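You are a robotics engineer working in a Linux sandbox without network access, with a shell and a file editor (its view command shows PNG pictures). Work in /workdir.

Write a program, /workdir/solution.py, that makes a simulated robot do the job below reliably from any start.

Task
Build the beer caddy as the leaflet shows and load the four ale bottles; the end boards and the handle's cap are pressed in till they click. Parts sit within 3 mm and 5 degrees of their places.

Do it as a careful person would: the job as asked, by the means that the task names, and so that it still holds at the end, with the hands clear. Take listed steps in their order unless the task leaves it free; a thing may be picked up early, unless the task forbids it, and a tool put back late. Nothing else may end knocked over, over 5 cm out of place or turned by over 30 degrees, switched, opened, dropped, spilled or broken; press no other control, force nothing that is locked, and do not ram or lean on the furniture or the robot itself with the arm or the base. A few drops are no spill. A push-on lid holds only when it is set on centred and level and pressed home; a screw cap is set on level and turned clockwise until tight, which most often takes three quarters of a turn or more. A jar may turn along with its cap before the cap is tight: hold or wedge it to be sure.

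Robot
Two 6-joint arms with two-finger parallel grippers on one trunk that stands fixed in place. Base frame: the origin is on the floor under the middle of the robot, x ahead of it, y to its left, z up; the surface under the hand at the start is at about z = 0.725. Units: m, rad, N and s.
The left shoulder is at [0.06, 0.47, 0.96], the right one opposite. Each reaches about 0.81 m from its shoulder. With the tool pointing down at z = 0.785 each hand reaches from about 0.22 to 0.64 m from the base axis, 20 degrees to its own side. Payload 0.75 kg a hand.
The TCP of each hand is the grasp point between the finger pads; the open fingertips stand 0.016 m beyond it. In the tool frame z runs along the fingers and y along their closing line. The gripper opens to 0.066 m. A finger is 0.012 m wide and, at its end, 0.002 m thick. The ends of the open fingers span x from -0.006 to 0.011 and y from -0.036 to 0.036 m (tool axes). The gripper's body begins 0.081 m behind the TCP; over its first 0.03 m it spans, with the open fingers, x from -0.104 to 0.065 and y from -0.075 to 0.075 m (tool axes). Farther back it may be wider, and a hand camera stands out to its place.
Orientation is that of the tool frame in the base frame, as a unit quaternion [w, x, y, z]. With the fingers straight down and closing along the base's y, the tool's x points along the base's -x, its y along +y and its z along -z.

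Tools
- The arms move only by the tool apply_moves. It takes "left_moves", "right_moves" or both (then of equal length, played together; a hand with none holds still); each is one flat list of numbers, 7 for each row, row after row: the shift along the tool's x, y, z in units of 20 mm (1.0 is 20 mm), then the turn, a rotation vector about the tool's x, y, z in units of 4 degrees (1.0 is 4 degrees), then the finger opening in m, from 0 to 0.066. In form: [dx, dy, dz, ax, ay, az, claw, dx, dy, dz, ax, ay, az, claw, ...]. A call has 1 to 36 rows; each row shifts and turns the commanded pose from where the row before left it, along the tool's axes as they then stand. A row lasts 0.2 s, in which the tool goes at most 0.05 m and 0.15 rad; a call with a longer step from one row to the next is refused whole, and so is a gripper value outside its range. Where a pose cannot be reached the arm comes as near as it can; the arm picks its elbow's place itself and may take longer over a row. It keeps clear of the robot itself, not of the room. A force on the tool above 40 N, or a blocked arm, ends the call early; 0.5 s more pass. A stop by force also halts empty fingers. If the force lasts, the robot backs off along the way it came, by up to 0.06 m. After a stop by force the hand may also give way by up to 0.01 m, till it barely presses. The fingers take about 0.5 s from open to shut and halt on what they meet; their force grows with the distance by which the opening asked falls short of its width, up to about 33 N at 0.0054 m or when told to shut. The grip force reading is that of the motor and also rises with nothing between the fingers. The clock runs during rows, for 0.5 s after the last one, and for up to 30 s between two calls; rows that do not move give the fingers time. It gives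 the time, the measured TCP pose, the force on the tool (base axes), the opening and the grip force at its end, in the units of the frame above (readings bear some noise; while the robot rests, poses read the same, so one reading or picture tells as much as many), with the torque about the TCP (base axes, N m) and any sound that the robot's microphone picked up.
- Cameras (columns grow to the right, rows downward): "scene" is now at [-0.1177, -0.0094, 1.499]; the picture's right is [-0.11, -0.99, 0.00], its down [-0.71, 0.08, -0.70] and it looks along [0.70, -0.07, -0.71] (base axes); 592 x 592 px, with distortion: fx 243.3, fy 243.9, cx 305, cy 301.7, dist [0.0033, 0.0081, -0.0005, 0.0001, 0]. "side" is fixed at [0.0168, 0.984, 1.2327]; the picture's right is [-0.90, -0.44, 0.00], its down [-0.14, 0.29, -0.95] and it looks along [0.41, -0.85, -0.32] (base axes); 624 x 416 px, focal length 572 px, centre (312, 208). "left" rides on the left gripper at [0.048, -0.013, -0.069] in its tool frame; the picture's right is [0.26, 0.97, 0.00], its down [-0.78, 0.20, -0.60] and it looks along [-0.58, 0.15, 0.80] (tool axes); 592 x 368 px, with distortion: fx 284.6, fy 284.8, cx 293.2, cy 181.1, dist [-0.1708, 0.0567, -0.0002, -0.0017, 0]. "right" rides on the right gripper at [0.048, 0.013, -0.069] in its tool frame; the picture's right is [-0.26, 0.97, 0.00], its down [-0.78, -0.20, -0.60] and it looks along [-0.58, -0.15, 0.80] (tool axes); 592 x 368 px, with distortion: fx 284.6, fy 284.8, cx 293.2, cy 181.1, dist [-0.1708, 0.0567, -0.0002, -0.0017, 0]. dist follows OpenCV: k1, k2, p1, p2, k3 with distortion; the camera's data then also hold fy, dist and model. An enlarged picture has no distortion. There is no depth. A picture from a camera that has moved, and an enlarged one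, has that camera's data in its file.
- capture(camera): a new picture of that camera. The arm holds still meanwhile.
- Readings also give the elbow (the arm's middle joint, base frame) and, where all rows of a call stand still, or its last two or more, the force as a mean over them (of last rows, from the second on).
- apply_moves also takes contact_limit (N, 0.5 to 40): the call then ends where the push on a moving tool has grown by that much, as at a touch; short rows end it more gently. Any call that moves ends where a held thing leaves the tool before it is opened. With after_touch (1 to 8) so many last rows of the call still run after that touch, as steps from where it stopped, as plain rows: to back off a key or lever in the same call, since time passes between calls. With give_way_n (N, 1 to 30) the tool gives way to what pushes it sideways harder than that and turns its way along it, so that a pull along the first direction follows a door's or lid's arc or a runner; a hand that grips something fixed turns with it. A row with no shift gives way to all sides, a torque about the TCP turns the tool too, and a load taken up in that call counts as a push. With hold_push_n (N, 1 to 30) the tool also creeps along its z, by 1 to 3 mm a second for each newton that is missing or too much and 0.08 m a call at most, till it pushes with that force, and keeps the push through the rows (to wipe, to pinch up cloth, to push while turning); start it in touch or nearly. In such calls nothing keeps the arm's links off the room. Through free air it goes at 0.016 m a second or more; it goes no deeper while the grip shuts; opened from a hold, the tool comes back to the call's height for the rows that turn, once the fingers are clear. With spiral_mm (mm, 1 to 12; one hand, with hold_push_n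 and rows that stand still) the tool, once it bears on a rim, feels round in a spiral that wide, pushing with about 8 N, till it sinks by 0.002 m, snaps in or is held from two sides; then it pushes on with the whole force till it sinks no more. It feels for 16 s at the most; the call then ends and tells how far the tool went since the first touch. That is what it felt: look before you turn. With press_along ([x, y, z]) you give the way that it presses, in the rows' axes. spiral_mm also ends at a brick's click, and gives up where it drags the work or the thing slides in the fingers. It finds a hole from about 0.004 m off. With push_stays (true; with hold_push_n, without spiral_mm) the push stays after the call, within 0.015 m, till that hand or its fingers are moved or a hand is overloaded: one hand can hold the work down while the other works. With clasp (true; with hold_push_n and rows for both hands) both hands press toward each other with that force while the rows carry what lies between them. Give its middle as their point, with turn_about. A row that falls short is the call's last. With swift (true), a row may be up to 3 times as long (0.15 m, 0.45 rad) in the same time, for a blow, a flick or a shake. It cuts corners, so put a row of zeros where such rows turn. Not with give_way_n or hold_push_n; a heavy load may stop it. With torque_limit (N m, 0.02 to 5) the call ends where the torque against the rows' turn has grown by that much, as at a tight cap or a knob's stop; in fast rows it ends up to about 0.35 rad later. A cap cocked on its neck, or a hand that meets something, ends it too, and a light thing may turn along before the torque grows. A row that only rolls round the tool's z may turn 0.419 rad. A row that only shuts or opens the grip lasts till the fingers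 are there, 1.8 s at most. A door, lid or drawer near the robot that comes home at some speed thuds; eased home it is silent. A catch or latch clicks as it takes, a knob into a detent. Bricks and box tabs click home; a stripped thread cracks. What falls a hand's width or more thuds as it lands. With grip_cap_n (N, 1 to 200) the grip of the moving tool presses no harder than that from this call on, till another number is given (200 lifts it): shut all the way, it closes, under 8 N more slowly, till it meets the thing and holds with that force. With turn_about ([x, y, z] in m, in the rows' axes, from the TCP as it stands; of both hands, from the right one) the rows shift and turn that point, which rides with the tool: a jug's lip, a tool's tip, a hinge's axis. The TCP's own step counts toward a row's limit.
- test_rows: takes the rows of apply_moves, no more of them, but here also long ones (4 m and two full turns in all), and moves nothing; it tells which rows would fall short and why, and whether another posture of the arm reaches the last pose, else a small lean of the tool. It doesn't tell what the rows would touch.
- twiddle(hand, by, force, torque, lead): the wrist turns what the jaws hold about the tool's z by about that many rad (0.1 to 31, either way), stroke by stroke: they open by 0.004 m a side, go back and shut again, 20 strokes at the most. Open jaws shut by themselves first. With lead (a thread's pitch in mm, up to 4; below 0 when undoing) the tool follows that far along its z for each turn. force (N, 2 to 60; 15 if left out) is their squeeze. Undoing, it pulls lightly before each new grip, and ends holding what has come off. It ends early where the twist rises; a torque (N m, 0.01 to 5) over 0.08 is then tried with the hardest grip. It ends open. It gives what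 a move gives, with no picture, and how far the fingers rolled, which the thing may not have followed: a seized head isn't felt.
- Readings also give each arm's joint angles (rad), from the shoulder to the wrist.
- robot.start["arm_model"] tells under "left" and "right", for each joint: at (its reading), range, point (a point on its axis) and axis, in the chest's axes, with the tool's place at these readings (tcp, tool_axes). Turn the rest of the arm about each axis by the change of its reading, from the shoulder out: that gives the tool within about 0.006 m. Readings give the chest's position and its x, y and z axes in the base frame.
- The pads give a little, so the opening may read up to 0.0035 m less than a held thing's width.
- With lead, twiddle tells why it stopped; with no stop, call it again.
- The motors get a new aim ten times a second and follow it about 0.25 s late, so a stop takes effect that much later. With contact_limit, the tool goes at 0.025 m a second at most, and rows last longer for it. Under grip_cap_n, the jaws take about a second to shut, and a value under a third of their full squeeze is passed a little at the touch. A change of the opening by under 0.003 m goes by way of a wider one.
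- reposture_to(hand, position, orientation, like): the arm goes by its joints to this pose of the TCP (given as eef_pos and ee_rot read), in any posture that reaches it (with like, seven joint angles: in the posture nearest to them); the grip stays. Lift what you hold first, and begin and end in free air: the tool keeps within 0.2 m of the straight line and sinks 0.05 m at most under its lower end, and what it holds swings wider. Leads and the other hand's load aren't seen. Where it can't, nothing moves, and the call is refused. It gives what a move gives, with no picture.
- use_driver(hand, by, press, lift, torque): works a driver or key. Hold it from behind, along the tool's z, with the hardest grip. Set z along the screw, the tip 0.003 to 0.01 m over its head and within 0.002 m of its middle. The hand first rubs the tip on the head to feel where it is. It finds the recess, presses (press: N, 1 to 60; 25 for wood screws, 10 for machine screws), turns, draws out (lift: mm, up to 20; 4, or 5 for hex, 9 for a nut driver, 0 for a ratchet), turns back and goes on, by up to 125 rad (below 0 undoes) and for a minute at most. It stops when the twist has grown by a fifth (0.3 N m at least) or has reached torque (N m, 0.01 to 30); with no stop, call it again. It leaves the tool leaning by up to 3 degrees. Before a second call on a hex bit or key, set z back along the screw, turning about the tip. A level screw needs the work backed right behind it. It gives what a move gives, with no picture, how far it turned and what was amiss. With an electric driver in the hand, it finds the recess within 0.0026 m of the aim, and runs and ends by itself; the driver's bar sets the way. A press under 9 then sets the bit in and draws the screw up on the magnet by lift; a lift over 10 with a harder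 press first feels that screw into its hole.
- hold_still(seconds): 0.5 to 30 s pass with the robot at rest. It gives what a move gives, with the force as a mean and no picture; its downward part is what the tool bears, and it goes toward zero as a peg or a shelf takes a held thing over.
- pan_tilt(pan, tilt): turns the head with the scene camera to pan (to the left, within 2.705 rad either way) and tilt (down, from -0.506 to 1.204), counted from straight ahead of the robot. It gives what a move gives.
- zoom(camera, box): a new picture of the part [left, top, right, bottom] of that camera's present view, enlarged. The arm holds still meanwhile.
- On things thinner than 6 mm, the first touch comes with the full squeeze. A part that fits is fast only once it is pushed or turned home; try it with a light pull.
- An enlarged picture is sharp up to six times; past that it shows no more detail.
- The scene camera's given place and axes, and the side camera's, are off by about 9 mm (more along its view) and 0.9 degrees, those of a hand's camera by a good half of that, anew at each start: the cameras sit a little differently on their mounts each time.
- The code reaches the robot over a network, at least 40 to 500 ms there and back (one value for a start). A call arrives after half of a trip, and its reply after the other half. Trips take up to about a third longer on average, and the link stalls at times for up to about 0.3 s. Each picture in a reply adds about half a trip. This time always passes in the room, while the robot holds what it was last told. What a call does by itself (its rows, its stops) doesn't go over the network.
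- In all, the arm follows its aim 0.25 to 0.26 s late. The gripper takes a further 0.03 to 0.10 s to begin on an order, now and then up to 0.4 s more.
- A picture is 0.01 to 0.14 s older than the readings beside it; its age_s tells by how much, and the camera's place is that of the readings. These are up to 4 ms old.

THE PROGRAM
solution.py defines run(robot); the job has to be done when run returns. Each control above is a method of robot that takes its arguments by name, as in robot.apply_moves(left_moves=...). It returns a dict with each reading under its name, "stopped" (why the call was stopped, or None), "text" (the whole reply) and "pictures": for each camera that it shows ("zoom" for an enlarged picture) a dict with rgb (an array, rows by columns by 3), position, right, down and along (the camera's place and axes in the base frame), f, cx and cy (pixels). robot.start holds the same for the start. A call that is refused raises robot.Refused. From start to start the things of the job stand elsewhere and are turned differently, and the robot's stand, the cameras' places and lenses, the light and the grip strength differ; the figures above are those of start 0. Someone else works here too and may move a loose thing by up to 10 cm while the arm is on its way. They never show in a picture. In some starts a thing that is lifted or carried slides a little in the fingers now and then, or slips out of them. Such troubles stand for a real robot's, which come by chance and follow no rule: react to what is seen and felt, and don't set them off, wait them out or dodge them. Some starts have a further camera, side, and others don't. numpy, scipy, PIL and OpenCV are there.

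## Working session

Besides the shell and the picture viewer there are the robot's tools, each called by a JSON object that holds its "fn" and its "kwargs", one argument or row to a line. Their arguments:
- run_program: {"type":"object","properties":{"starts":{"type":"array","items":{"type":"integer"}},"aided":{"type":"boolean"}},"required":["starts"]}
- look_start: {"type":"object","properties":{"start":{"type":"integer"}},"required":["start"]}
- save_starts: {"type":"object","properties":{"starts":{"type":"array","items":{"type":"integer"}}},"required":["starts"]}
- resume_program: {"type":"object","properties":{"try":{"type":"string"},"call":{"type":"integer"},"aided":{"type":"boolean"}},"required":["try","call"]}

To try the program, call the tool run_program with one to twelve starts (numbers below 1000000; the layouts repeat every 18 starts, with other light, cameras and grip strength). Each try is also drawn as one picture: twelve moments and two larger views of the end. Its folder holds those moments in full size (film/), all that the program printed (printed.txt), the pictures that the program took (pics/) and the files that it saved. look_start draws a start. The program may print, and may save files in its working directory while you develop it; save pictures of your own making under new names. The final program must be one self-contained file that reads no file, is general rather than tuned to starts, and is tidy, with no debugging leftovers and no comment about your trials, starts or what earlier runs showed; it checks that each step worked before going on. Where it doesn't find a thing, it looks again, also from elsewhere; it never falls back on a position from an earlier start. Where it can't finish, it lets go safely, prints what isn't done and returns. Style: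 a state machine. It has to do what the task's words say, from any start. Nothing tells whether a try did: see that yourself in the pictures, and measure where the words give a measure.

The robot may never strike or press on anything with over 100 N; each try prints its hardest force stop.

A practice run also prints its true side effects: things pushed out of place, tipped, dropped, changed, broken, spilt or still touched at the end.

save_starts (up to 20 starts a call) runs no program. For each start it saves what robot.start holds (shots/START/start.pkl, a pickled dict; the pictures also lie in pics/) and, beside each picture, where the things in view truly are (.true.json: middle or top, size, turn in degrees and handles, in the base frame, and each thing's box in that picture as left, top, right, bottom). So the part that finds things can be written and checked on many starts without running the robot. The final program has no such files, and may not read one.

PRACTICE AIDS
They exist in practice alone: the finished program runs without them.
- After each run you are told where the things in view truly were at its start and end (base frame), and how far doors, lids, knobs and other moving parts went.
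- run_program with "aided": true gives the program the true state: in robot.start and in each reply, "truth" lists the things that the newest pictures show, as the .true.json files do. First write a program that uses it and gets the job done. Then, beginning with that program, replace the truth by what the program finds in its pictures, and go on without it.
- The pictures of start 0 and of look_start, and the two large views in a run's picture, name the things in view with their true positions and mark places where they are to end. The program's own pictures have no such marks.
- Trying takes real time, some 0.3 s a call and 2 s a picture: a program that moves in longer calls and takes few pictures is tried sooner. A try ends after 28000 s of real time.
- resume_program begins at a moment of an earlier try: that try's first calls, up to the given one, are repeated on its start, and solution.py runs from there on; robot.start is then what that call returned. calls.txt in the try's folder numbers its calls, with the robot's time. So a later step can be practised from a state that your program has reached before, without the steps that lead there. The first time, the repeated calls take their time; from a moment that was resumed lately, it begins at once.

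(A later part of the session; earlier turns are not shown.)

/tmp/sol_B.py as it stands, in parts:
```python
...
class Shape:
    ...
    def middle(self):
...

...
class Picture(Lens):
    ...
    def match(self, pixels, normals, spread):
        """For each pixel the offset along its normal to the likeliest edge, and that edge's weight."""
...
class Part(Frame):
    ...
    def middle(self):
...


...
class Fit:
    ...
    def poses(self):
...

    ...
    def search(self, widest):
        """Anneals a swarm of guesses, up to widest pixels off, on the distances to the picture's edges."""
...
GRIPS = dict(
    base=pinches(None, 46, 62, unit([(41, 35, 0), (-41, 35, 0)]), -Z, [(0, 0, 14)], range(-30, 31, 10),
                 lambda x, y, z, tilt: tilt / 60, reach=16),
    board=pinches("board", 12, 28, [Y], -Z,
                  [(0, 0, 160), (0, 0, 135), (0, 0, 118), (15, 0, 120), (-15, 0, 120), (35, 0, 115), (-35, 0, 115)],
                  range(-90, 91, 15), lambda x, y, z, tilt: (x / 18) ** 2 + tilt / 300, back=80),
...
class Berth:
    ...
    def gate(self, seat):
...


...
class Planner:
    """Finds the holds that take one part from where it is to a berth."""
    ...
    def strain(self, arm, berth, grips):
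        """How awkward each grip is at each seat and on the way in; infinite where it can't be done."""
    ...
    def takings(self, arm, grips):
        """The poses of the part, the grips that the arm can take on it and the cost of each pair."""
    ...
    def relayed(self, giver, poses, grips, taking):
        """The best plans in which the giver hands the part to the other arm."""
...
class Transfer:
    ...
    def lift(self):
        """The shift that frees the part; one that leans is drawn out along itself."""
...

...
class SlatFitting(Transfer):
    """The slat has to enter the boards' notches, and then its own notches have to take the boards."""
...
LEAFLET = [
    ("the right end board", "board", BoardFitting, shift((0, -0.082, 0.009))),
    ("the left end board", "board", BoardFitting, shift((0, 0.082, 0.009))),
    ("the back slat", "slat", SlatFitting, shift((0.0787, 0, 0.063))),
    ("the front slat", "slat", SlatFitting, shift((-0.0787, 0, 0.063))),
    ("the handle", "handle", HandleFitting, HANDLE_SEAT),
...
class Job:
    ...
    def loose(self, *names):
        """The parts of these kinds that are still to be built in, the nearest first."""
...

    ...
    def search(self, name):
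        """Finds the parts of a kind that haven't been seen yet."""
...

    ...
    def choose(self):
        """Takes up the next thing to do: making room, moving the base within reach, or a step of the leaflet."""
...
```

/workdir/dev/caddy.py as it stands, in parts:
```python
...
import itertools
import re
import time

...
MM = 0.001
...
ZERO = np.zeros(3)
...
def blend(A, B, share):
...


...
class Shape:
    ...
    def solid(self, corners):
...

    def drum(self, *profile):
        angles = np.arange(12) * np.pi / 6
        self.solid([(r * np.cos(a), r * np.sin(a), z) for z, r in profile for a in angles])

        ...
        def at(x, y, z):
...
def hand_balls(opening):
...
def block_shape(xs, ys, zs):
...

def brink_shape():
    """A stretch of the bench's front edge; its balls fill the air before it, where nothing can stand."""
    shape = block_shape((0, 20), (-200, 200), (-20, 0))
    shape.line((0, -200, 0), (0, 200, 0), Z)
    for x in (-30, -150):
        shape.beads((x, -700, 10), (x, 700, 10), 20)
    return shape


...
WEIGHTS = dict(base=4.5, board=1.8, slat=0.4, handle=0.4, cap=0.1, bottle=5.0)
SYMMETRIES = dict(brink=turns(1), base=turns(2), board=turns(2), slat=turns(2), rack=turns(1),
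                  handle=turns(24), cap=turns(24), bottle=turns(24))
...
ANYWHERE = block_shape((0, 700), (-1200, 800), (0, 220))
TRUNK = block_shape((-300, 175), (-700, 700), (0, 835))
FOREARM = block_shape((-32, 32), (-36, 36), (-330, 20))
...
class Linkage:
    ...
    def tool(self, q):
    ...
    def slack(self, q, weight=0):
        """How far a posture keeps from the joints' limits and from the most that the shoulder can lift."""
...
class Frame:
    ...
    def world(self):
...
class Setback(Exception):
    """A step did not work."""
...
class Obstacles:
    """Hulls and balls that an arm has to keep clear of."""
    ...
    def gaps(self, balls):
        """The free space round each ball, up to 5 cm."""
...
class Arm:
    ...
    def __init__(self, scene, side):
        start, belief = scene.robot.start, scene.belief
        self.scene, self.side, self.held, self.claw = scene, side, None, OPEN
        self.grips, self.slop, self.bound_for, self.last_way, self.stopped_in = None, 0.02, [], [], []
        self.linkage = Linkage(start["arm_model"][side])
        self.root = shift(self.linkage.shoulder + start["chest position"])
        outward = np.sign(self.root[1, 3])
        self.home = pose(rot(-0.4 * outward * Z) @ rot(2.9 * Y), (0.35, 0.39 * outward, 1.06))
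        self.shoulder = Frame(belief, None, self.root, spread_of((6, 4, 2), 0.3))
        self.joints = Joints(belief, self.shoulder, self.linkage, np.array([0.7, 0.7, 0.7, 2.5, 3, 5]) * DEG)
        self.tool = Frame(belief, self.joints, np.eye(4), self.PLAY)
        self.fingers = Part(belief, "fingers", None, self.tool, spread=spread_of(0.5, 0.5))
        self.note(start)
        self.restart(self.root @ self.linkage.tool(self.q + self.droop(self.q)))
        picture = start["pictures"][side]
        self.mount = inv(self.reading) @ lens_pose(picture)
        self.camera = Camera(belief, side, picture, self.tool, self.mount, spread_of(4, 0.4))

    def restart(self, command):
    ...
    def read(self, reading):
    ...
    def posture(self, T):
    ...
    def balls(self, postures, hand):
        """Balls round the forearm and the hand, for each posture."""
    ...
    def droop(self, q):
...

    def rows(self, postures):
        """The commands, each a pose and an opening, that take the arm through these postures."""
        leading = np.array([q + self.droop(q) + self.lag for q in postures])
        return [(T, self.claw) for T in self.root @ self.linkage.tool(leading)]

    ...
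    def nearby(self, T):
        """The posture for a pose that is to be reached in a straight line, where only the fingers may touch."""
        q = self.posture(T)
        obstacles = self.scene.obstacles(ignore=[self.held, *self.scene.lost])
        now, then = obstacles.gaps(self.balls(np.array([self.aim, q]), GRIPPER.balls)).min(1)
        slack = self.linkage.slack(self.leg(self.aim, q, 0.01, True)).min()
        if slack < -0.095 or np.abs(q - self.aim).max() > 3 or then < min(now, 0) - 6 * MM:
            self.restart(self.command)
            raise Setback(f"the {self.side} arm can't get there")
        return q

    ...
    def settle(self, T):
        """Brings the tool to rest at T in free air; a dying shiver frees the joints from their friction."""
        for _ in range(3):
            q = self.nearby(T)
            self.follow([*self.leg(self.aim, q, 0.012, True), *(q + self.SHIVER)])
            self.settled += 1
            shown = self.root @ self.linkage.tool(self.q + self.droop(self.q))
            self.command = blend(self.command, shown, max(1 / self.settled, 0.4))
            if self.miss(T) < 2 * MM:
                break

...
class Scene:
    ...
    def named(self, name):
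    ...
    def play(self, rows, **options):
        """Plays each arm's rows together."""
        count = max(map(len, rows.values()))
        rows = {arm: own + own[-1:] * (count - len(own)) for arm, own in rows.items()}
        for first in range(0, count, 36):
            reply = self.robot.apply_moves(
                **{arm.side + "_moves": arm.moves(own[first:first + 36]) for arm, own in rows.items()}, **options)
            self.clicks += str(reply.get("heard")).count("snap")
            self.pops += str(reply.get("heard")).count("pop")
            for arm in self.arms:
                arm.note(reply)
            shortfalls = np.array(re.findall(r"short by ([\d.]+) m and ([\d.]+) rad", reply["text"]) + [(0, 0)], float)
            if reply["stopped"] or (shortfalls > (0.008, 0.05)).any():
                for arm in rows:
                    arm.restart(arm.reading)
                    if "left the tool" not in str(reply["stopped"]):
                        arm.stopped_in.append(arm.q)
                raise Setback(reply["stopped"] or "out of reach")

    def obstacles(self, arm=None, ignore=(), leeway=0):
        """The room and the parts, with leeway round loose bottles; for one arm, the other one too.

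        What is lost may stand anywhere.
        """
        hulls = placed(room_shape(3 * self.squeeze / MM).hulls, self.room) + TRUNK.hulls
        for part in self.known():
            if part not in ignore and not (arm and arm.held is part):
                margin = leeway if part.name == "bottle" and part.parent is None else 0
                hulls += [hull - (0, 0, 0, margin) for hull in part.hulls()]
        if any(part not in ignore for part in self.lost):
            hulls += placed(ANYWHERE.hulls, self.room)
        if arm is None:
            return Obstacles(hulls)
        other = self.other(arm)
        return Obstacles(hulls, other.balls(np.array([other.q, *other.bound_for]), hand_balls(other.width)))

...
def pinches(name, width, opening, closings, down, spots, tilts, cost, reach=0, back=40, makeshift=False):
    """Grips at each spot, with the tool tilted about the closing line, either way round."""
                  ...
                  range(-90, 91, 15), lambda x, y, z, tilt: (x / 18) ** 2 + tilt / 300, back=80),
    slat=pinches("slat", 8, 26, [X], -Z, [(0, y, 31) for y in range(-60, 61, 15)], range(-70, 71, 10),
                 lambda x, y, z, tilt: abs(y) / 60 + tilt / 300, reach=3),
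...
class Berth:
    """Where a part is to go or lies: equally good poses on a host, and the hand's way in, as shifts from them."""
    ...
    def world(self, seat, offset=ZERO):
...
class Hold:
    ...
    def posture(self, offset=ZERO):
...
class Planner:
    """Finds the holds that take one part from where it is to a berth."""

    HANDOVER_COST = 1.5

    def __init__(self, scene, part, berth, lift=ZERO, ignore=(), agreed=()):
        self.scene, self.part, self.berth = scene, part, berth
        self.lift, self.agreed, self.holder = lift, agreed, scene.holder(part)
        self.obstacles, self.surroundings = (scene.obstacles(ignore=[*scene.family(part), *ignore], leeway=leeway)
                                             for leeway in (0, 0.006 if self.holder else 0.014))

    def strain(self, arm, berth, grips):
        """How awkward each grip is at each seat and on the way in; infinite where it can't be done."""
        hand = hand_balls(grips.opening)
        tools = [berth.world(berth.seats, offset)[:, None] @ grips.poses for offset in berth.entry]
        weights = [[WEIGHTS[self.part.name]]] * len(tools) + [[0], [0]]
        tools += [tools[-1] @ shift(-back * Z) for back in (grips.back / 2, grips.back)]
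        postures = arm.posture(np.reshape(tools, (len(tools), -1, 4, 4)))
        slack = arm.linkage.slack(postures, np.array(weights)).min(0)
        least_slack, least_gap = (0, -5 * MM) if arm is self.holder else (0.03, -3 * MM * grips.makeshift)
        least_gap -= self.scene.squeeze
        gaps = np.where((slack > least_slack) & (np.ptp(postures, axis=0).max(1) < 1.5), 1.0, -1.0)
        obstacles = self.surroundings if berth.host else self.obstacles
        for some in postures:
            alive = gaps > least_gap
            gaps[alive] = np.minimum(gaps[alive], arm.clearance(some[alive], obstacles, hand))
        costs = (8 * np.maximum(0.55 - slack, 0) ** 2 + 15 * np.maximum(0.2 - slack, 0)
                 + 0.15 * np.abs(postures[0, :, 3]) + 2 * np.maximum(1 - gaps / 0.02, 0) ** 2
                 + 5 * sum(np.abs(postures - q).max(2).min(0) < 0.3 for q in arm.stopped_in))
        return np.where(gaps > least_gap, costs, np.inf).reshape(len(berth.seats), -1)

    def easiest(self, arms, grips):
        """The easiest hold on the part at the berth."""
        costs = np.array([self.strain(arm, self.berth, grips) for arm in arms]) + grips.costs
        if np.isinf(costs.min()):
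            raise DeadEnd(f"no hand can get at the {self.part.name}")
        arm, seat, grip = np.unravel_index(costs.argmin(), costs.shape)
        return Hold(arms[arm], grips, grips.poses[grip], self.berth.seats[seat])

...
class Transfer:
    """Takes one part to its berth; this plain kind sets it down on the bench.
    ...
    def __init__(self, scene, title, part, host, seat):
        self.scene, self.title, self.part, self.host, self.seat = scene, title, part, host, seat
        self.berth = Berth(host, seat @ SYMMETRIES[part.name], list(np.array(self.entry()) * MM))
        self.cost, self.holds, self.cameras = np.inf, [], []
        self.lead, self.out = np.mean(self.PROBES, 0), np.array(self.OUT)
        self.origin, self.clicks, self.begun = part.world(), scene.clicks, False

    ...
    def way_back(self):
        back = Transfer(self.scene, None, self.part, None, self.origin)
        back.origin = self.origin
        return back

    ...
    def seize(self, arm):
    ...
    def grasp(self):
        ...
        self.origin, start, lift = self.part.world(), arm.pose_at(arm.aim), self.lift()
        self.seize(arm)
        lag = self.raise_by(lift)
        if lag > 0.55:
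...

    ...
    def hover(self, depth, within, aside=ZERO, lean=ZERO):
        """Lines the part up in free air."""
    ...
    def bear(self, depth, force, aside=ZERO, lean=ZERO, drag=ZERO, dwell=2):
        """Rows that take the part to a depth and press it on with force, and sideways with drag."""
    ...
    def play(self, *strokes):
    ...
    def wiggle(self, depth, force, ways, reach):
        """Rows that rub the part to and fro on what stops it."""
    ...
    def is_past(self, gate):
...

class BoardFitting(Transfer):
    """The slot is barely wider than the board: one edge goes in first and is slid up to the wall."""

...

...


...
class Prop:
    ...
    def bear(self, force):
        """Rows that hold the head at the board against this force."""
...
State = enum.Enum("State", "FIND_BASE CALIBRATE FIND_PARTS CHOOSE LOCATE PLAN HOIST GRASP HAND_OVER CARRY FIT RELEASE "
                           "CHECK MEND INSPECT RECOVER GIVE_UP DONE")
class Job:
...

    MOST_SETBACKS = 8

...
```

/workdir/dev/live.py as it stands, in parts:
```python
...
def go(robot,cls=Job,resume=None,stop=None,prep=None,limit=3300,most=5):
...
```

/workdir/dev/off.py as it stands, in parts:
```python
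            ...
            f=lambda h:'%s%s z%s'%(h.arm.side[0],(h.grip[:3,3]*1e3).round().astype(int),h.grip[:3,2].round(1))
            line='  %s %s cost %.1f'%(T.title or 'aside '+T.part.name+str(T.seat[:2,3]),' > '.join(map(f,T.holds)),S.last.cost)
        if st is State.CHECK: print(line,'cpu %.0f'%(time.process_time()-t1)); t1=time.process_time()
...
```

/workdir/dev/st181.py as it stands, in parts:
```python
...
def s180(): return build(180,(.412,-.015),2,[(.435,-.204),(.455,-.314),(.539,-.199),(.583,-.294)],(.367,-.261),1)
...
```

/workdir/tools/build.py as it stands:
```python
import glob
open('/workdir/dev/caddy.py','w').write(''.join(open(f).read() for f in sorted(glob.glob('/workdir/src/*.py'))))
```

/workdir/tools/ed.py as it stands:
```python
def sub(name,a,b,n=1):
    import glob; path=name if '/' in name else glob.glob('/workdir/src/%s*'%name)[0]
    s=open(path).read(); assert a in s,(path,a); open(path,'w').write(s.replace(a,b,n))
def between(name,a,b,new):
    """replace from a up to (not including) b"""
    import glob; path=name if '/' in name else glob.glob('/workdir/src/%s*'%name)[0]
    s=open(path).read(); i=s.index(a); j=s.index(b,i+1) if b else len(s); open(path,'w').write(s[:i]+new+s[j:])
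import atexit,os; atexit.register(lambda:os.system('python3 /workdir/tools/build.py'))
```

```bash
cd /workdir/tools; cat > /tmp/e2.py <<'E'
from ed import *
sub('b','''def brink_shape():''','''def trunk_shape():
    """The robot's plate and the arms' bases, with the margin that the robot itself insists on."""
    shape = block_shape((-300, 185), (-700, 700), (0, 845))
    for side in (1, -1):
        shape.drum((835, 100), (940, 100), (1040, 72), at=(60, 470 * side))
    return shape


def brink_shape():''')
sub('b','TRUNK = block_shape((-300, 175), (-700, 700), (0, 835))','TRUNK = trunk_shape()')
sub('b','def drum(self, *profile):','def drum(self, *profile, at=(0, 0)):')
sub('b','self.solid([(r * np.cos(a), r * np.sin(a), z) for','self.solid([(at[0] + r * np.cos(a), at[1] + r * np.sin(a), z) for')
between('g','            shortfalls = np.array','    def obstacles','''            if reply["stopped"] or "out of reach" in reply["text"]:
                for arm in rows:
                    if "left the tool" not in str(reply["stopped"]):
                        arm.missed.append(arm.aim)
                    arm.restart(arm.reading if reply["stopped"] else arm.implied_command())
                raise Setback(reply["stopped"] or "out of reach")

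''')
sub('f','self.stopped_in =','self.missed =')
sub('f','self.restart(self.root @ self.linkage.tool(self.q + self.droop(self.q)))','self.restart(self.implied_command())')
sub('f','''            shown = self.root @ self.linkage.tool(self.q + self.droop(self.q))
            self.command = blend(self.command, shown, max''','''            self.command = blend(self.command, self.implied_command(), max''')
sub('f','''    def rows(self, postures):''','''    def implied_command(self):
        """The command that holds the arm where it is read to be."""
        return self.root @ self.linkage.tool(self.q + self.droop(self.q))

    def rows(self, postures):''')
sub('f','''            self.restart(self.command)
''','''            self.restart(self.command)
            self.missed.append(q)
''')
between('i','        costs = (8 * np.maximum(0.55','    def easiest','''        misses = sum(np.abs(postures - q).max(2).min(0) < 0.45 for q in arm.missed)
        costs = (8 * np.maximum(0.55 - slack, 0) ** 2 + 15 * np.maximum(0.2 - slack, 0) + 5 * misses
                 + 0.15 * np.abs(postures[0, :, 3]) + 2 * np.maximum(1 - gaps / 0.02, 0) ** 2
                 + 15 * bool(berth.host) * np.maximum(self.BENT_ELBOW - postures[:, :, 2].min(0), 0))
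        return np.where((gaps > least_gap) & (misses < 3), costs, np.inf).reshape(len(berth.seats), -1)

''')
sub('i','''    """Finds the holds that take one part from where it is to a berth."""

    HANDOVER_COST = 1.5''','''    """Finds the holds that take one part from where it is to a berth.

    Fitting a part needs reach to spare, so a BENT_ELBOW is preferred; postures that the arm has missed are shunned.
    """

    HANDOVER_COST, BENT_ELBOW = 1.5, 0.8''')
sub('k','MOST_SETBACKS = 8','MOST_SETBACKS = 12')
sub('j','self.origin, self.clicks, self.begun = part.world(), scene.clicks, False','self.origin, self.stowage, self.clicks, self.begun = part.world(), None, scene.clicks, False')
between('j','        back = Transfer(self.scene, None','        return back','''        kind, place = (Racking, self.stowage) if self.stowage else (Transfer, (None, self.origin))
        back = kind(self.scene, None, self.part, *place)
        back.origin, back.stowage = self.origin, self.stowage
''')
sub('j','''        self.seize(arm)
        lag =''','''        self.stowage = (self.part.parent, self.part.T) if self.part.parent in self.scene.named("rack") else None
        self.seize(arm)
        lag =''')
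sub('j','''class BoardFitting(Transfer):''','''class Racking(Transfer):
    """Puts a part back between the rack's ribs, whose tops it meets at the depth in RIMS."""

    TOLERANCE, RIMS = 5 * MM, dict(board=32 * MM, slat=15 * MM, handle=9 * MM)

    def fit(self):
        rim, force = self.RIMS[self.part.name], WEIGHTS[self.part.name] + 0.5
        self.hover(rim + 12 * MM, (1.5, 5, 4))
        self.play(self.bear(rim - 4 * MM, 1), self.wiggle(rim - 4 * MM, 1, [X], 2.5 * MM), self.bear(0, force))
        if not self.is_past(10 * MM):
            raise Setback(f"the {self.part.name} doesn't go back into the rack")


class BoardFitting(Transfer):''')
sub('a','import re\n','')
E
PYTHONPATH=. python3 /tmp/e2.py; cd ../dev; awk 'length>120' caddy.py; grep -n "\.T\[.*\] *[-+*]\?= \|\.T [-+@*]=" caddy.py; python3 st181.py | cut -c1-200; python3 st180.py | head -6; python3 - <<'E'
import re
s=open('off.py').read()
s=s.replace("""' > '.join(map(f,T.holds)),S.last.cost)""","""' > '.join(map(f,T.holds)),S.last.cost)+' q3 %.2f'%min(T.holds[-1].arm.posture(T.berth.world(T.seat,e)@T.holds[-1].grip)[2] for e in T.berth.entry)""")
open('off.py','w').write(s)
E
```

```text
[-2.97 -1.74  0.38 -2.97  0.2  -2.97] [2.97 1.22 3.03 2.97 2.12 2.97] [[-3.05 -1.82  0.    0.03 -3.05 -1.83 -3.05]
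 [ 3.05  1.22  0.    3.11  3.05  2.2   3.05]]
no plan
room [0.31 0.2  0.72]
0 ['left'] cost 10.2 [  0.   -11.16  32.25] [ 0.   -0.5  -0.87]
    65 [0.74 0.99 0.64 0.4  1.17 2.24] [ 0.49 -0.02  0.89] slack 0.231 gap 22.9 ball 36 hull 41 [0.45 0.02 0.95 0.01]
    45 [0.74 1.   0.68 0.41 1.12 2.21] [ 0.49 -0.02  0.87] slack 0.219 gap 22.5 ball 42 hull 41 [0.47 0.04 0.93 0.01]
    20 [0.74 1.03 0.72 0.43 1.06 2.19] [ 0.49 -0.02  0.84] slack 0.195 gap 12.8 ball 42 hull 40 [0.47 0.04 0.91 0.01]
    0 [0.74 1.05 0.73 0.44 1.02 2.16] [ 0.49 -0.02  0.82] slack 0.170 gap 7.4 ball 42 hull 40 [0.47 0.04 0.89 0.01]
```

```bash
cd /workdir/dev; cat > st180b.py <<'E'
from st181 import *
J=s180(); S=J.scene; J.choose(); T=J.transfer; print('chosen',T.part.middle())
for part in J.loose('slat'):
  T=SlatFitting(S,'b',part,J.base,LEAFLET[2][3]); P=Planner(S,T.part,T.berth,T.lift()); G=GRIPS['slat']
  for a in S.arms:
    c=P.strain(a,T.berth,G); idx=np.argsort(c,None)[:8:2]
    for i in idx:
        s,g=np.unravel_index(i,c.shape)
        if np.isfinite(c[s,g]): print(a.side,'%.1f'%c[s,g],(T.berth.seats[s]@G.poses[g])[:3,3]*1e3,(T.berth.seats[s]@G.poses[g])[:3,2],a.posture(T.berth.gate(T.berth.seats[s])@G.poses[g]))
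  tk=[(a,*P.takings(a,G)) for a in S.arms]; tk=[t for t in tk if t[-1].size]
  print([t[0].side for t in tk],'relays',sorted(round(p.cost,1) for t in tk for p in P.relayed(*t))[:6])
E
python3 st180b.py; grep -h "^GRASP.*back slat" ../runs/04[89]*/log.txt | cut -c1-200 | grep ">"
```

```text
chosen [0.46 0.2  0.75]
left 3.3 [ 78.7  -26.    94.56] [ 0.   -0.64 -0.77] [0.73 0.94 0.79 0.61 0.98 2.08]
left 5.6 [ 78.7  -11.16  95.25] [ 0.   -0.5  -0.87] [0.74 0.99 0.64 0.4  1.17 2.24]
left 6.8 [ 78.7  -45.14  98.03] [ 0.   -0.64 -0.77] [ 0.75  1.03  0.62  0.56  1.04 -0.98]
left 11.3 [ 78.7  -26.16  95.25] [-0.   -0.5  -0.87] [0.76 1.09 0.43 0.38 1.25 2.3 ]
right 2.4 [78.7  45.14 98.03] [ 0.    0.64 -0.77] [ 0.71  0.93  0.82  0.63  1.   -1.11]
right 3.9 [78.7  26.16 95.25] [ 0.    0.5  -0.87] [0.73 0.95 0.72 0.43 1.15 2.17]
right 4.1 [78.7  30.84 97.95] [ 0.    0.5  -0.87] [ 0.73  0.97  0.67  0.42  1.17 -0.96]
right 4.3 [78.7  -3.56 95.9 ] [ 0.    0.34 -0.94] [0.73 0.95 0.66 0.27 1.3  2.24]
['left'] relays [np.float64(10.6), np.float64(10.8), np.float64(11.0), np.float64(11.2), np.float64(11.4), np.float64(11.6)]
left 3.3 [ 78.7  -26.    94.56] [ 0.   -0.64 -0.77] [0.73 0.94 0.79 0.61 0.98 2.08]
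left 5.6 [ 78.7  -11.16  95.25] [ 0.   -0.5  -0.87] [0.74 0.99 0.64 0.4  1.17 2.24]
left 6.8 [ 78.7  -45.14  98.03] [ 0.   -0.64 -0.77] [ 0.75  1.03  0.62  0.56  1.04 -0.98]
left 11.3 [ 78.7  -26.16  95.25] [-0.   -0.5  -0.87] [0.76 1.09 0.43 0.38 1.25 2.3 ]
right 2.4 [78.7  45.14 98.03] [ 0.    0.64 -0.77] [ 0.71  0.93  0.82  0.63  1.   -1.11]
right 3.9 [78.7  26.16 95.25] [ 0.    0.5  -0.87] [0.73 0.95 0.72 0.43 1.15 2.17]
right 4.1 [78.7  30.84 97.95] [ 0.    0.5  -0.87] [ 0.73  0.97  0.67  0.42  1.17 -0.96]
right 4.3 [78.7  -3.56 95.9 ] [ 0.    0.34 -0.94] [0.73 0.95 0.66 0.27 1.3  2.24]
['left'] relays [np.float64(10.7), np.float64(10.8), np.float64(11.0), np.float64(11.0), np.float64(11.5), np.float64(11.6)]
GRASP call 236 t 614 cpu 32 the back slat l[ 0 60 35] z[ 0.  -0.6 -0.8][ 0.4  0.5  2.1  1.4  0.7 -2.4] > r[  0 -18  33] z[-0.1  0.2 -1. ][0.9 0.4 1.2 0.1 1.5 2.3]
GRASP call 189 t 438 cpu 29 the back slat l[  0 -60  35] z[ 0.  -0.6 -0.8][ 0.2  0.6  1.9  1.1  0.8 -2.2] > r[ 0  4 33] z[ 0.1  0.4 -0.9][1.  0.2 1.5 0.2 1.2 2.5]
GRASP call 206 t 469 cpu 29 the back slat l[ 0 60 35] z[ 0.  -0.6 -0.8][ 0.3  0.7  1.8  1.1  0.7 -2.2] > r[  0 -18  33] z[-0.1  0.2 -1. ][1.  0.6 1.1 0.2 1.4 2.5]
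GRASP call 198 t 509 cpu 32 the back slat l[ 0 60 35] z[ 0.  -0.6 -0.8][ 0.2  0.6  1.9  1.1  0.8 -2.2] > r[ 0 -4 33] z[ 0.1  0.4 -0.9][0.9 0.5 0.9 0.2 1.4 2.3]
GRASP call 235 t 590 cpu 33 the back slat l[ 0 60 35] z[-0.  -0.6 -0.8][ 0.4  0.6  2.   1.2  0.7 -2.2] > r[  0 -18  33] z[ 0.3  0.2 -0.9][ 1.   0.3  1.2 -0.2  1.3  2.4]
GRASP call 239 t 590 cpu 38 the back slat l[ 0 60 35] z[-0.1 -0.6 -0.8][ 0.3  0.7  1.7  1.   0.8 -2.1] > r[ 0 -4 33] z[-0.1  0.3 -0.9][0.8 0.4 1.2 0.3 1.3 2.3]
```

```bash
cd /workdir/tools; cat > /tmp/e3.py <<'E'
from ed import *
sub('i','''[(0, y, 31) for y in range(-60, 61, 15)], range(-70, 71, 10),''','''[(0, y, 31) for y in range(-60, 61, 15)], [*range(-70, 71, 10), -35, 35],''')
E
PYTHONPATH=. python3 /tmp/e3.py; cd ../dev; awk 'length>120' caddy.py; python3 st180b.py | head -10;  python3 st180.py | head -5; cat >> st180b.py <<'E'
a=S.left; poses=T.part.world()@SYMMETRIES['slat']; tk=P.strain(a,Berth(None,poses,[P.lift,ZERO]),G).min(0); pt=P.strain(a,T.berth,G).min(0)
for g in np.argsort(pt)[:10]:
    q=a.posture(poses@G.poses[g]); b=a.balls(q,hand_balls(G.opening)); gp=P.obstacles.gaps(b).min(1)
    print('G',G.poses[g][:3,3]*1e3,G.poses[g][:3,2],'put %.1f take %.1f'%(pt[g],tk[g]),gp*1e3,a.linkage.slack(q),[int(np.argmin([Obstacles([x]).gaps(bb).min() for x in P.obstacles.hulls])) for bb in b])
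E
python3 st180b.py | grep ^G
```

```text
chosen [0.46 0.2  0.75]
left 3.3 [ 78.7  -26.    94.56] [ 0.   -0.64 -0.77] [0.73 0.94 0.79 0.61 0.98 2.08]
left 5.6 [ 78.7  -11.16  95.25] [-0.   -0.5  -0.87] [0.74 0.99 0.64 0.4  1.17 2.24]
left 5.8 [ 78.7  -26.07  94.91] [ 0.   -0.57 -0.82] [0.74 1.   0.66 0.49 1.09 2.19]
left 6.8 [ 78.7  -45.14  98.03] [-0.   -0.64 -0.77] [ 0.75  1.03  0.62  0.56  1.04 -0.98]
right 2.4 [78.7  45.14 98.03] [ 0.    0.64 -0.77] [ 0.71  0.93  0.82  0.63  1.   -1.11]
right 2.5 [78.7  30.49 98.01] [ 0.    0.57 -0.82] [ 0.71  0.91  0.81  0.53  1.06 -1.05]
right 2.5 [78.7  26.07 94.91] [ 0.    0.57 -0.82] [0.71 0.9  0.84 0.54 1.05 2.07]
right 3.8 [78.7  45.49 98.01] [ 0.    0.57 -0.82] [ 0.73  0.97  0.69  0.51  1.1  -1.  ]
['left'] relays [np.float64(10.4), np.float64(10.6), np.float64(10.6), np.float64(10.8), np.float64(11.0), np.float64(11.2)]
room [0.31 0.2  0.72]
0 ['left'] cost 10.2 [  0.   -11.16  32.25] [ 0.   -0.5  -0.87]
    65 [0.74 0.99 0.64 0.4  1.17 2.24] [ 0.49 -0.02  0.89] slack 0.231 gap 22.9 ball 36 hull 41 [0.45 0.02 0.95 0.01]
    45 [0.74 1.   0.68 0.41 1.12 2.21] [ 0.49 -0.02  0.87] slack 0.219 gap 22.5 ball 42 hull 41 [0.47 0.04 0.93 0.01]
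    20 [0.74 1.03 0.72 0.43 1.06 2.19] [ 0.49 -0.02  0.84] slack 0.195 gap 12.8 ball 42 hull 40 [0.47 0.04 0.91 0.01]
G [  0.   -26.    31.56] [ 0.   -0.64 -0.77] put 3.3 take inf [ -7.74 -21.41] [0.42 0.05] [4, 39]
G [ 0.   26.   31.56] [ 0.    0.64 -0.77] put 3.3 take inf [-21.41  -7.74] [0.05 0.42] [39, 4]
G [ 0.   11.16 32.25] [ 0.    0.5  -0.87] put 5.6 take 1.8 [-18.25   1.84] [0.14 0.46] [36, 45]
G [  0.   -11.16  32.25] [ 0.   -0.5  -0.87] put 5.6 take 1.8 [  1.84 -18.25] [0.46 0.14] [45, 36]
G [  0.   -26.07  31.91] [ 0.   -0.57 -0.82] put 5.8 take 1.8 [  2.01 -19.15] [0.44 0.12] [45, 39]
G [ 0.   26.07 31.91] [ 0.    0.57 -0.82] put 5.8 take 1.8 [-19.15   2.01] [0.12 0.44] [39, 45]
G [ 0.   45.14 35.03] [ 0.    0.64 -0.77] put 6.8 take 1.7 [3.19 3.19] [0.12 0.41] [11, 11]
G [  0.   -45.14  35.03] [ 0.   -0.64 -0.77] put 6.8 take 1.7 [3.19 3.19] [0.41 0.12] [11, 11]
G [  0.   -30.49  35.01] [ 0.   -0.57 -0.82] put 6.9 take 1.8 [2.01 2.01] [0.44 0.14] [45, 45]
G [ 0.   30.49 35.01] [ 0.    0.57 -0.82] put 6.9 take 1.8 [2.01 2.01] [0.14 0.44] [45, 45]
```

```bash
cd /workdir/tools; cat > /tmp/e4.py <<'E'
from ed import *
between('i','''    slat=pinches("slat", 8''','''    handle=pinches''','''    slat=pinches("slat", 8, 26, [X], -Z, [(0, y, 31) for y in (*range(-60, 61, 15), -38, -22, 22, 38)],
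                 (*range(-70, 71, 10), -35, 35), lambda x, y, z, tilt: abs(y) / 60 + tilt / 300, reach=3),
''')
E
PYTHONPATH=. python3 /tmp/e4.py; cd ../dev; awk 'length>120' caddy.py; time python3 st180.py | head -5
cat > back.py <<'E'
from live import *
class Back(Job):
    """puts each kind of racked part back once"""
    tried=()
    def fit(s):
        T=s.transfer
        if T.title and T.stowage and T.part.name not in s.tried and (T.part.name!='board' or 'left' in T.title):
            s.tried+=(T.part.name,); s.transfer=T.way_back(); return State.PLAN
        return super().fit()
E
cat > ../solution.py <<'E'
import sys; sys.path.insert(0,'/workdir/dev')
from back import *
def run(robot): go(robot, cls=Back, stop=lambda J: 'the back slat' in J.finished, limit=1250, most=9)
E
(python3 off.py 0 1 2 3 4 5 6 7 8 > /tmp/o1.txt 2>&1 &  python3 off.py 17 16 15 14 13 12 11 10 9 > /tmp/o2.txt 2>&1 &) ; sleep 150; cat /tmp/o1.txt /tmp/o2.txt | cut -c1-170
```

```text
room [0.31 0.2  0.72]
0 ['left'] cost 8.1 [  0.   -18.07  31.91] [ 0.   -0.57 -0.82]
    65 [0.73 0.96 0.73 0.5  1.06 2.16] [ 0.49 -0.03  0.88] slack 0.263 gap 22.5 ball 23 hull 40 [0.48 0.11 0.92 0.02]
    45 [0.73 0.98 0.76 0.51 1.02 2.14] [ 0.49 -0.03  0.86] slack 0.245 gap 18.4 ball 24 hull 40 [0.48 0.11 0.91 0.02]
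    20 [0.73 1.01 0.79 0.53 0.97 2.1 ] [ 0.49 -0.03  0.84] slack 0.216 gap 9.6 ball 42 hull 40 [0.47 0.04 0.9  0.01]
== layout 0 [0. 0.]
  the base r[-2 -2 30] z[ 0.2  0.3 -0.9] cost 2.3 q3 1.42 cpu 3
    route 52 1.9s left [0.16 0.83 1.12 1.12 1.24 1.32] [0.75 0.73 1.18 1.12 1.24 1.35] [0.6  0.21 0.91] [ 0.35 -0.04  0.94] [9. 9.]
  the right end board l[ 16   0 118] z[-0.9  0.  -0.5] > r[  3   0 161] z[ 0.3  0.  -1. ] cost 4.5 q3 1.39 handed cpu 4
  the left end board l[ -2   0 120] z[-0.7  0.  -0.7] cost 1.5 q3 1.58 cpu 1
  the back slat l[  0 -64  32] z[ 0.   0.6 -0.8] > r[ 0  4 33] z[ 0.  -0.3 -0.9] cost 7.6 q3 0.79 handed cpu 4
  the front slat l[ 0  3 33] z[ 0.  -0.2 -1. ] cost 1.6 q3 1.12 cpu 1
  the handle l[ 0  4 -4] z[ 0.  -1.   0.2] cost 2.8 q3 1.47 cpu 1
  the handle's cap r[ 0 -8 16] z[ 0.   0.6 -0.8] cost 12.6 q3 2.35 cpu 1
  the back left bottle r[  0  -6 200] z[ 0.   0.8 -0.6] cost 4.5 q3 1.12 cpu 2
  the back right bottle r[  0   0 205] z[ 0.   0.5 -0.9] cost 2.7 q3 0.94 cpu 1
  the front left bottle r[  0  -2 189] z[ 0.   0.8 -0.6] cost 1.1 q3 1.34 cpu 1
  the front right bottle r[  0  -1 190] z[ 0.   0.6 -0.8] cost 1.1 q3 1.20 cpu 1
The caddy is built and loaded.
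  sim 890 cpu 21 11
== layout 1 [-0.05 -0.05]
  aside cap[ 0.29 -0.22] r[ 0 -6 19] z[ 0.   0.3 -0.9] cost 3.9 q3 1.97 cpu 2
  the base r[ 0  0 30] z[ 0.1  0.1 -1. ] cost 1.1 q3 1.55 cpu 0
  the right end board l[ 16   0 118] z[-0.9  0.  -0.5] > r[  3   0 161] z[ 0.3  0.  -1. ] cost 4.6 q3 1.69 handed cpu 3
  the left end board l[  2   0 120] z[ 0.7  0.  -0.7] cost 1.1 q3 1.50 cpu 1
  the back slat l[  0 -18  32] z[ 0.  -0.6 -0.8] cost 7.3 q3 0.76 cpu 3
  the front slat l[  0 -27  34] z[ 0.  0. -1.] cost 2.2 q3 0.94 cpu 1
  the handle l[ 0  4 -4] z[ 0.  -1.   0.2] cost 3.2 q3 1.46 cpu 1
  aside bottle[ 0.55 -0.16] r[  0  -1 190] z[ 0.   0.6 -0.8] cost 0.5 q3 1.46 cpu 1
  the handle's cap r[ 0 -7 17] z[ 0.   0.5 -0.9] cost 3.9 q3 2.18 cpu 1
  the back left bottle r[  0   0 205] z[ 0.   0.5 -0.9] cost 2.6 q3 1.00 cpu 1
  the back right bottle r[  0   1 198] z[ 0.   0.3 -0.9] cost 1.8 q3 1.08 cpu 1
  the front left bottle r[  0  -1 190] z[ 0.   0.6 -0.8] cost 1.0 q3 1.48 cpu 1
  the front right bottle r[  0  -1 190] z[ 0.   0.6 -0.8] cost 1.0 q3 1.49 cpu 1
The caddy is built and loaded.
  sim 929 cpu 18 11
== layout 2 [0. 0.]
  aside bottle[ 0.59 -0.22] r[  0  -5 195] z[ 0.   0.5 -0.9] cost 1.3 q3 1.25 cpu 2
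  the base r[-2 -2 30] z[ 0.2  0.3 -0.9] cost 2.6 q3 1.40 cpu 0
  the right end board l[-16   0 118] z[ 0.9  0.  -0.5] > r[ -3   0 161] z[-0.3  0.  -1. ] cost 4.5 q3 1.37 handed cpu 3
  the left end board l[  2   0 120] z[ 0.7  0.  -0.7] cost 1.1 q3 1.60 cpu 1
  the back slat l[  0 -18  32] z[ 0.  -0.6 -0.8] cost 8.9 q3 0.71 cpu 3
  the front slat l[ 0 -3 33] z[ 0.   0.2 -1. ] cost 1.6 q3 1.14 cpu 1
  the handle l[ 0  4 -4] z[ 0.  -1.   0.2] cost 3.0 q3 1.49 cpu 1
  the handle's cap r[ 0 -6 19] z[ 0.   0.3 -0.9] cost 4.0 q3 2.23 cpu 1
  the back left bottle r[  0  -6 200] z[ 0.   0.8 -0.6] cost 4.7 q3 1.09 cpu 2
  the back right bottle r[  0   0 205] z[ 0.   0.5 -0.9] cost 2.8 q3 0.91 cpu 1
  the front left bottle r[  0  -6 185] z[ 0.   0.8 -0.6] cost 1.1 q3 1.33 cpu 1
  the front right bottle r[  0  -1 190] z[ 0.   0.6 -0.8] cost 1.2 q3 1.17 cpu 1
The caddy is built and loaded.
  sim 891 cpu 17 11
== layout 3 [-0.05  0.05]
  aside bottle[ 0.55 -0.16] r[  0  -5 186] z[ 0.   0.6 -0.8] cost 0.7 q3 1.30 cpu 2
  the base l[-2  2 30] z[ 0.2 -0.3 -0.9] cost 2.1 q3 1.49 cpu 0
  the right end board l[  1   0 162] z[ 0.9  0.  -0.5] cost 2.9 q3 0.91 cpu 1
  the left end board l[ 35   0 118] z[-1.  0. -0.] > r[  1   0 162] z[ 0.9  0.  -0.5] cost 9.4 q3 0.83 handed cpu 1
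  the back slat l[  0 -18  33] z[ 0.   0.2 -1. ] cost 2.7 q3 0.86 cpu 1
  the front slat l[ 0 -3 34] z[ 0.  0. -1.] cost 1.4 q3 1.19 cpu 1
  the handle l[ 0  4 -4] z[ 0.  -1.   0.2] cost 3.1 q3 1.72 cpu 1
  the handle's cap r[ 0 -8 16] z[ 0.   0.6 -0.8] cost 4.6 q3 2.10 cpu 1
  the back left bottle r[  0  -5 201] z[ 0.   0.6 -0.8] cost 4.0 q3 0.90 cpu 3
  the back right bottle r[  0   0 205] z[ 0.   0.5 -0.9] cost 2.4 q3 1.03 cpu 1
  the front left bottle r[  0  -5 186] z[ 0.   0.6 -0.8] cost 1.1 q3 1.31 cpu 1
  the front right bottle r[  0  -5 187] z[ 0.   0.5 -0.9] cost 1.1 q3 1.08 cpu 1
The caddy is built and loaded.
  sim 905 cpu 14 11
== layout 4 [-0.1   0.15]
  aside bottle[ 0.49 -0.09] r[  0  -5 187] z[ 0.   0.5 -0.9] cost 0.8 q3 1.32 cpu 2
  aside cap[ 0.24 -0.1 ] r[ 0  1 20] z[ 0.   0.2 -1. ] cost 3.7 q3 1.83 cpu 1
  the base l[ 2  2 30] z[ 0.  0. -1.] cost 0.6 q3 1.57 cpu 0
  the right end board l[  2   0 161] z[ 0.5  0.  -0.9] cost 1.6 q3 1.31 cpu 1
  the left end board l[  2   0 120] z[ 0.7  0.  -0.7] cost 1.1 q3 2.17 cpu 1
  the back slat l[ 0 -3 34] z[ 0.  0. -1.] cost 1.6 q3 1.19 cpu 1
  the front slat l[ 0  3 33] z[ 0.  -0.2 -1. ] cost 1.3 q3 1.53 cpu 1
  the handle l[  0   3 -10] z[ 0.  -0.9  0.3] cost 3.4 q3 2.00 cpu 1
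  aside bottle[ 0.49 -0.01] r[  0  -2 189] z[ 0.   0.8 -0.6] cost 2.4 q3 1.25 cpu 3
    route 131 0.0s right [ 0.74  0.61  2.08  1.4   0.86 -2.55] [ 1.11  0.26  2.21 -2.54  0.57 -1.61] [ 0.24 -0.1   0.77] [ 0.34 -0.05  0.92] [9.   7.62]
  the handle's cap r[ 0 -5 19] z[ 0.   0.8 -0.6] cost 11.6 q3 2.10 cpu 1
  the back left bottle l[  0  -5 202] z[ 0.   0.5 -0.9] cost 3.1 q3 1.11 cpu 4
  the back right bottle l[  0  -1 198] z[ 0.   0.6 -0.8] cost 3.8 q3 1.37 cpu 3
  the front left bottle r[  0  -6 184] z[ 0.   0.9 -0.5] cost 3.0 q3 1.31 cpu 1
  the front right bottle r[  0  -6 185] z[ 0.   0.8 -0.6] cost 1.6 q3 1.19 cpu 1
The caddy is built and loaded.
  sim 1001 cpu 21 11
== layout 5 [-0.05  0.05]
  aside bottle[ 0.55 -0.26] r[  0  -5 187] z[ 0.   0.5 -0.9] cost 0.5 q3 1.61 cpu 2
  the base l[-2  2 30] z[ 0.2 -0.3 -0.9] cost 2.5 q3 1.47 cpu 0
  the right end board l[  1   0 162] z[ 0.9  0.  -0.5] cost 3.0 q3 0.87 cpu 2
  the left end board l[  2   0 120] z[ 0.7  0.  -0.7] cost 1.1 q3 1.78 cpu 1
  the back slat l[  0 -18  33] z[ 0.   0.2 -1. ] cost 2.9 q3 0.83 cpu 1
  the front slat l[ 0 -3 34] z[ 0.  0. -1.] cost 1.4 q3 1.16 cpu 1
  the handle l[ 0  4 -4] z[ 0.  -1.   0.2] cost 3.4 q3 1.70 cpu 1
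  aside bottle[ 0.46 -0.29] r[  0  -6 185] z[ 0.   0.8 -0.6] cost 0.4 q3 1.66 cpu 1
  the handle's cap r[ 0 -4 20] z[ 0.   0.6 -0.8] cost 4.8 q3 2.01 cpu 1
  the back left bottle r[  0  -5 201] z[ 0.   0.6 -0.8] cost 3.8 q3 0.93 cpu 2
  the back right bottle r[  0   0 205] z[ 0.   0.5 -0.9] cost 2.4 q3 1.05 cpu 1
  the front left bottle r[  0  -1 190] z[ 0.   0.6 -0.8] cost 1.1 q3 1.31 cpu 1
  the front right bottle r[  0  -5 187] z[ 0.   0.5 -0.9] cost 1.1 q3 1.11 cpu 1
The caddy is built and loaded.
  sim 918 cpu 15 11
== layout 6 [-0.05  0.  ]
  aside bottle[ 0.55 -0.29] r[  0  -5 187] z[ 0.   0.5 -0.9] cost 0.5 q3 1.59 cpu 2
  aside bottle[ 0.55 -0.19] r[  0  -5 187] z[ 0.   0.5 -0.9] cost 0.5 q3 1.41 cpu 1
  the base r[-2 -2 30] z[ 0.2  0.3 -0.9] cost 2.3 q3 1.55 cpu 0
  the right end board l[ 16   0 118] z[-0.9  0.  -0.5] > r[  3   0 161] z[ 0.3  0.  -1. ] cost 4.5 q3 1.52 handed cpu 3
  the left end board l[  2   0 120] z[ 0.7  0.  -0.7] cost 1.1 q3 1.71 cpu 1
  the back slat l[ 0 -4 33] z[ 0.   0.3 -0.9] cost 3.7 q3 0.87 cpu 3
  the front slat l[ 0 -3 34] z[ 0.  0. -1.] cost 1.5 q3 1.06 cpu 1
  the handle l[ 0  4 -4] z[ 0.  -1.   0.2] cost 3.2 q3 1.65 cpu 1
  the handle's cap r[ 0 -4 19] z[ 0.   0.2 -1. ] cost 3.4 q3 2.27 cpu 1
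  the back left bottle r[  0  -5 201] z[ 0.   0.6 -0.8] cost 3.3 q3 1.03 cpu 2
  the back right bottle r[  0  -4 196] z[ 0.   0.3 -0.9] cost 2.0 q3 0.85 cpu 1
  the front left bottle r[  0  -2 189] z[ 0.   0.8 -0.6] cost 1.0 q3 1.38 cpu 1
  the front right bottle r[  0  -1 190] z[ 0.   0.6 -0.8] cost 1.0 q3 1.26 cpu 1
The caddy is built and loaded.
  sim 927 cpu 19 11
== layout 7 [0. 0.]
  the base r[-2 -2 30] z[ 0.2  0.3 -0.9] cost 3.4 q3 1.41 cpu 2
  the right end board l[-16   0 118] z[ 0.9  0.  -0.5] > r[ -3   0 161] z[-0.3  0.  -1. ] cost 4.5 q3 1.38 handed cpu 3
  the left end board l[  2   0 120] z[ 0.7  0.  -0.7] cost 1.8 q3 1.59 cpu 1
  the back slat l[  0 -64  32] z[ 0.   0.6 -0.8] > r[ 0  4 33] z[ 0.  -0.3 -0.9] cost 7.1 q3 0.77 handed cpu 4
  the front slat l[ 0  3 33] z[ 0.  -0.2 -1. ] cost 1.6 q3 1.13 cpu 1
  the handle l[ 0  4 -4] z[ 0.  -1.   0.2] cost 2.8 q3 1.48
real	0m11.817s
user	0m11.196s
sys	0m0.554s
```

```bash
cd /workdir/dev; while pgrep -f "off.py" >/dev/null; do sleep 3; done; cp /tmp/o1.txt /tmp/n1.txt; cp /tmp/o2.txt /tmp/n2.txt
cat > /tmp/sum.py <<'E'
import re,sys
def rd(fs):
    o={}
    for l in sum([open(f).read().split('\n') for f in fs],[]):
        if l.startswith('=='): c=o[int(l.split()[2])]=[]
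        elif ' cost ' in l: c.append(('a' if 'aside' in l else '')+('C' if "'s cap" in l else 'S' if 'back slat' in l else '')+re.search(r'cost (\S+)',l)[1].split('.')[0]+('h' if 'handed' in l else '')+('/'+re.search(r'q3 (\S+)',l)[1] if float(re.search(r'q3 (\S+)',l)[1])<.78 else ''))
        elif re.match('[A-Z_]+:|Not|Trace',l): c.append('['+l[:40]+']')
    return o
sets=[rd(['/tmp/%s1.txt'%p,'/tmp/%s2.txt'%p]) for p in sys.argv[1:]]
for k in range(18):
    for s in sets: print(k,*s.get(k,[]))
E
python3 /tmp/sum.py n; rm -rf /tmp/old; mkdir /tmp/old; cp off.py lay.py vis0.py /tmp/old; sed "s#sys.path.insert(0,'/workdir/dev')#sys.path.append('/workdir/dev')#" harness.py > /tmp/old/harness.py; cp /tmp/sol_B.py /tmp/old/caddy.py; cd /tmp/old; (nice python3 off.py 0 1 2 3 4 5 6 7 8 > /tmp/b1.txt 2>&1; nice python3 off.py 17 16 15 14 13 12 11 10 9 > /tmp/b2.txt 2>&1) > /dev/null 2>&1 &
```

```text
0 2 4h 1 S7h 1 2 C12 4 2 1 1
1 a3 1 4h 1 S7/0.76 2 3 a0 C3 2 1 1 1
2 a1 2 4h 1 S8/0.71 1 3 C4 4 2 1 1
3 a0 2 2 9h S2 1 3 C4 4 2 1 1
4 a0 a3 0 1 1 S1 1 3 a2 C11 3 3 3 1
5 a0 2 3 1 S2 1 3 a0 C4 3 2 1 1
6 a0 a0 2 4h 1 S3 1 3 C3 3 2 1 1
7 3 4h 1 S7h/0.77 1 2 a1 C4 4 2 1 1
8 a0 1 4h 1 S12/0.62 2 3 a0 C3 2 2 1 1
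9 1 1 1 S1 1 3 a0 C10 8 3 1 1
10 a0 a0 2 3 1 S2 1 3 a0 C3 3 2 1 1
11 a0 2 2 1 S2 1 3 a0 C4 8h 4 2 1
12 a0 1 4h 1 S4 1 3 a0 C3 3 1 1 1
13 a3 1 4h 1 S5h 2 2 C4 3 2 1 1
14 a3 3 4h 8 a3 S7h 4 3 C5 4 2 2 1
15 a1 a0 a3 3 2 1 S2 1 2 C8 8h 4 2 1
16 a6h a3 1 1 1 S1 1 3 a0 a0 C6 5 8h 7h 2
17 a3 1 4h 1 S3 1 3 a0 C19 2 1 1 1
```

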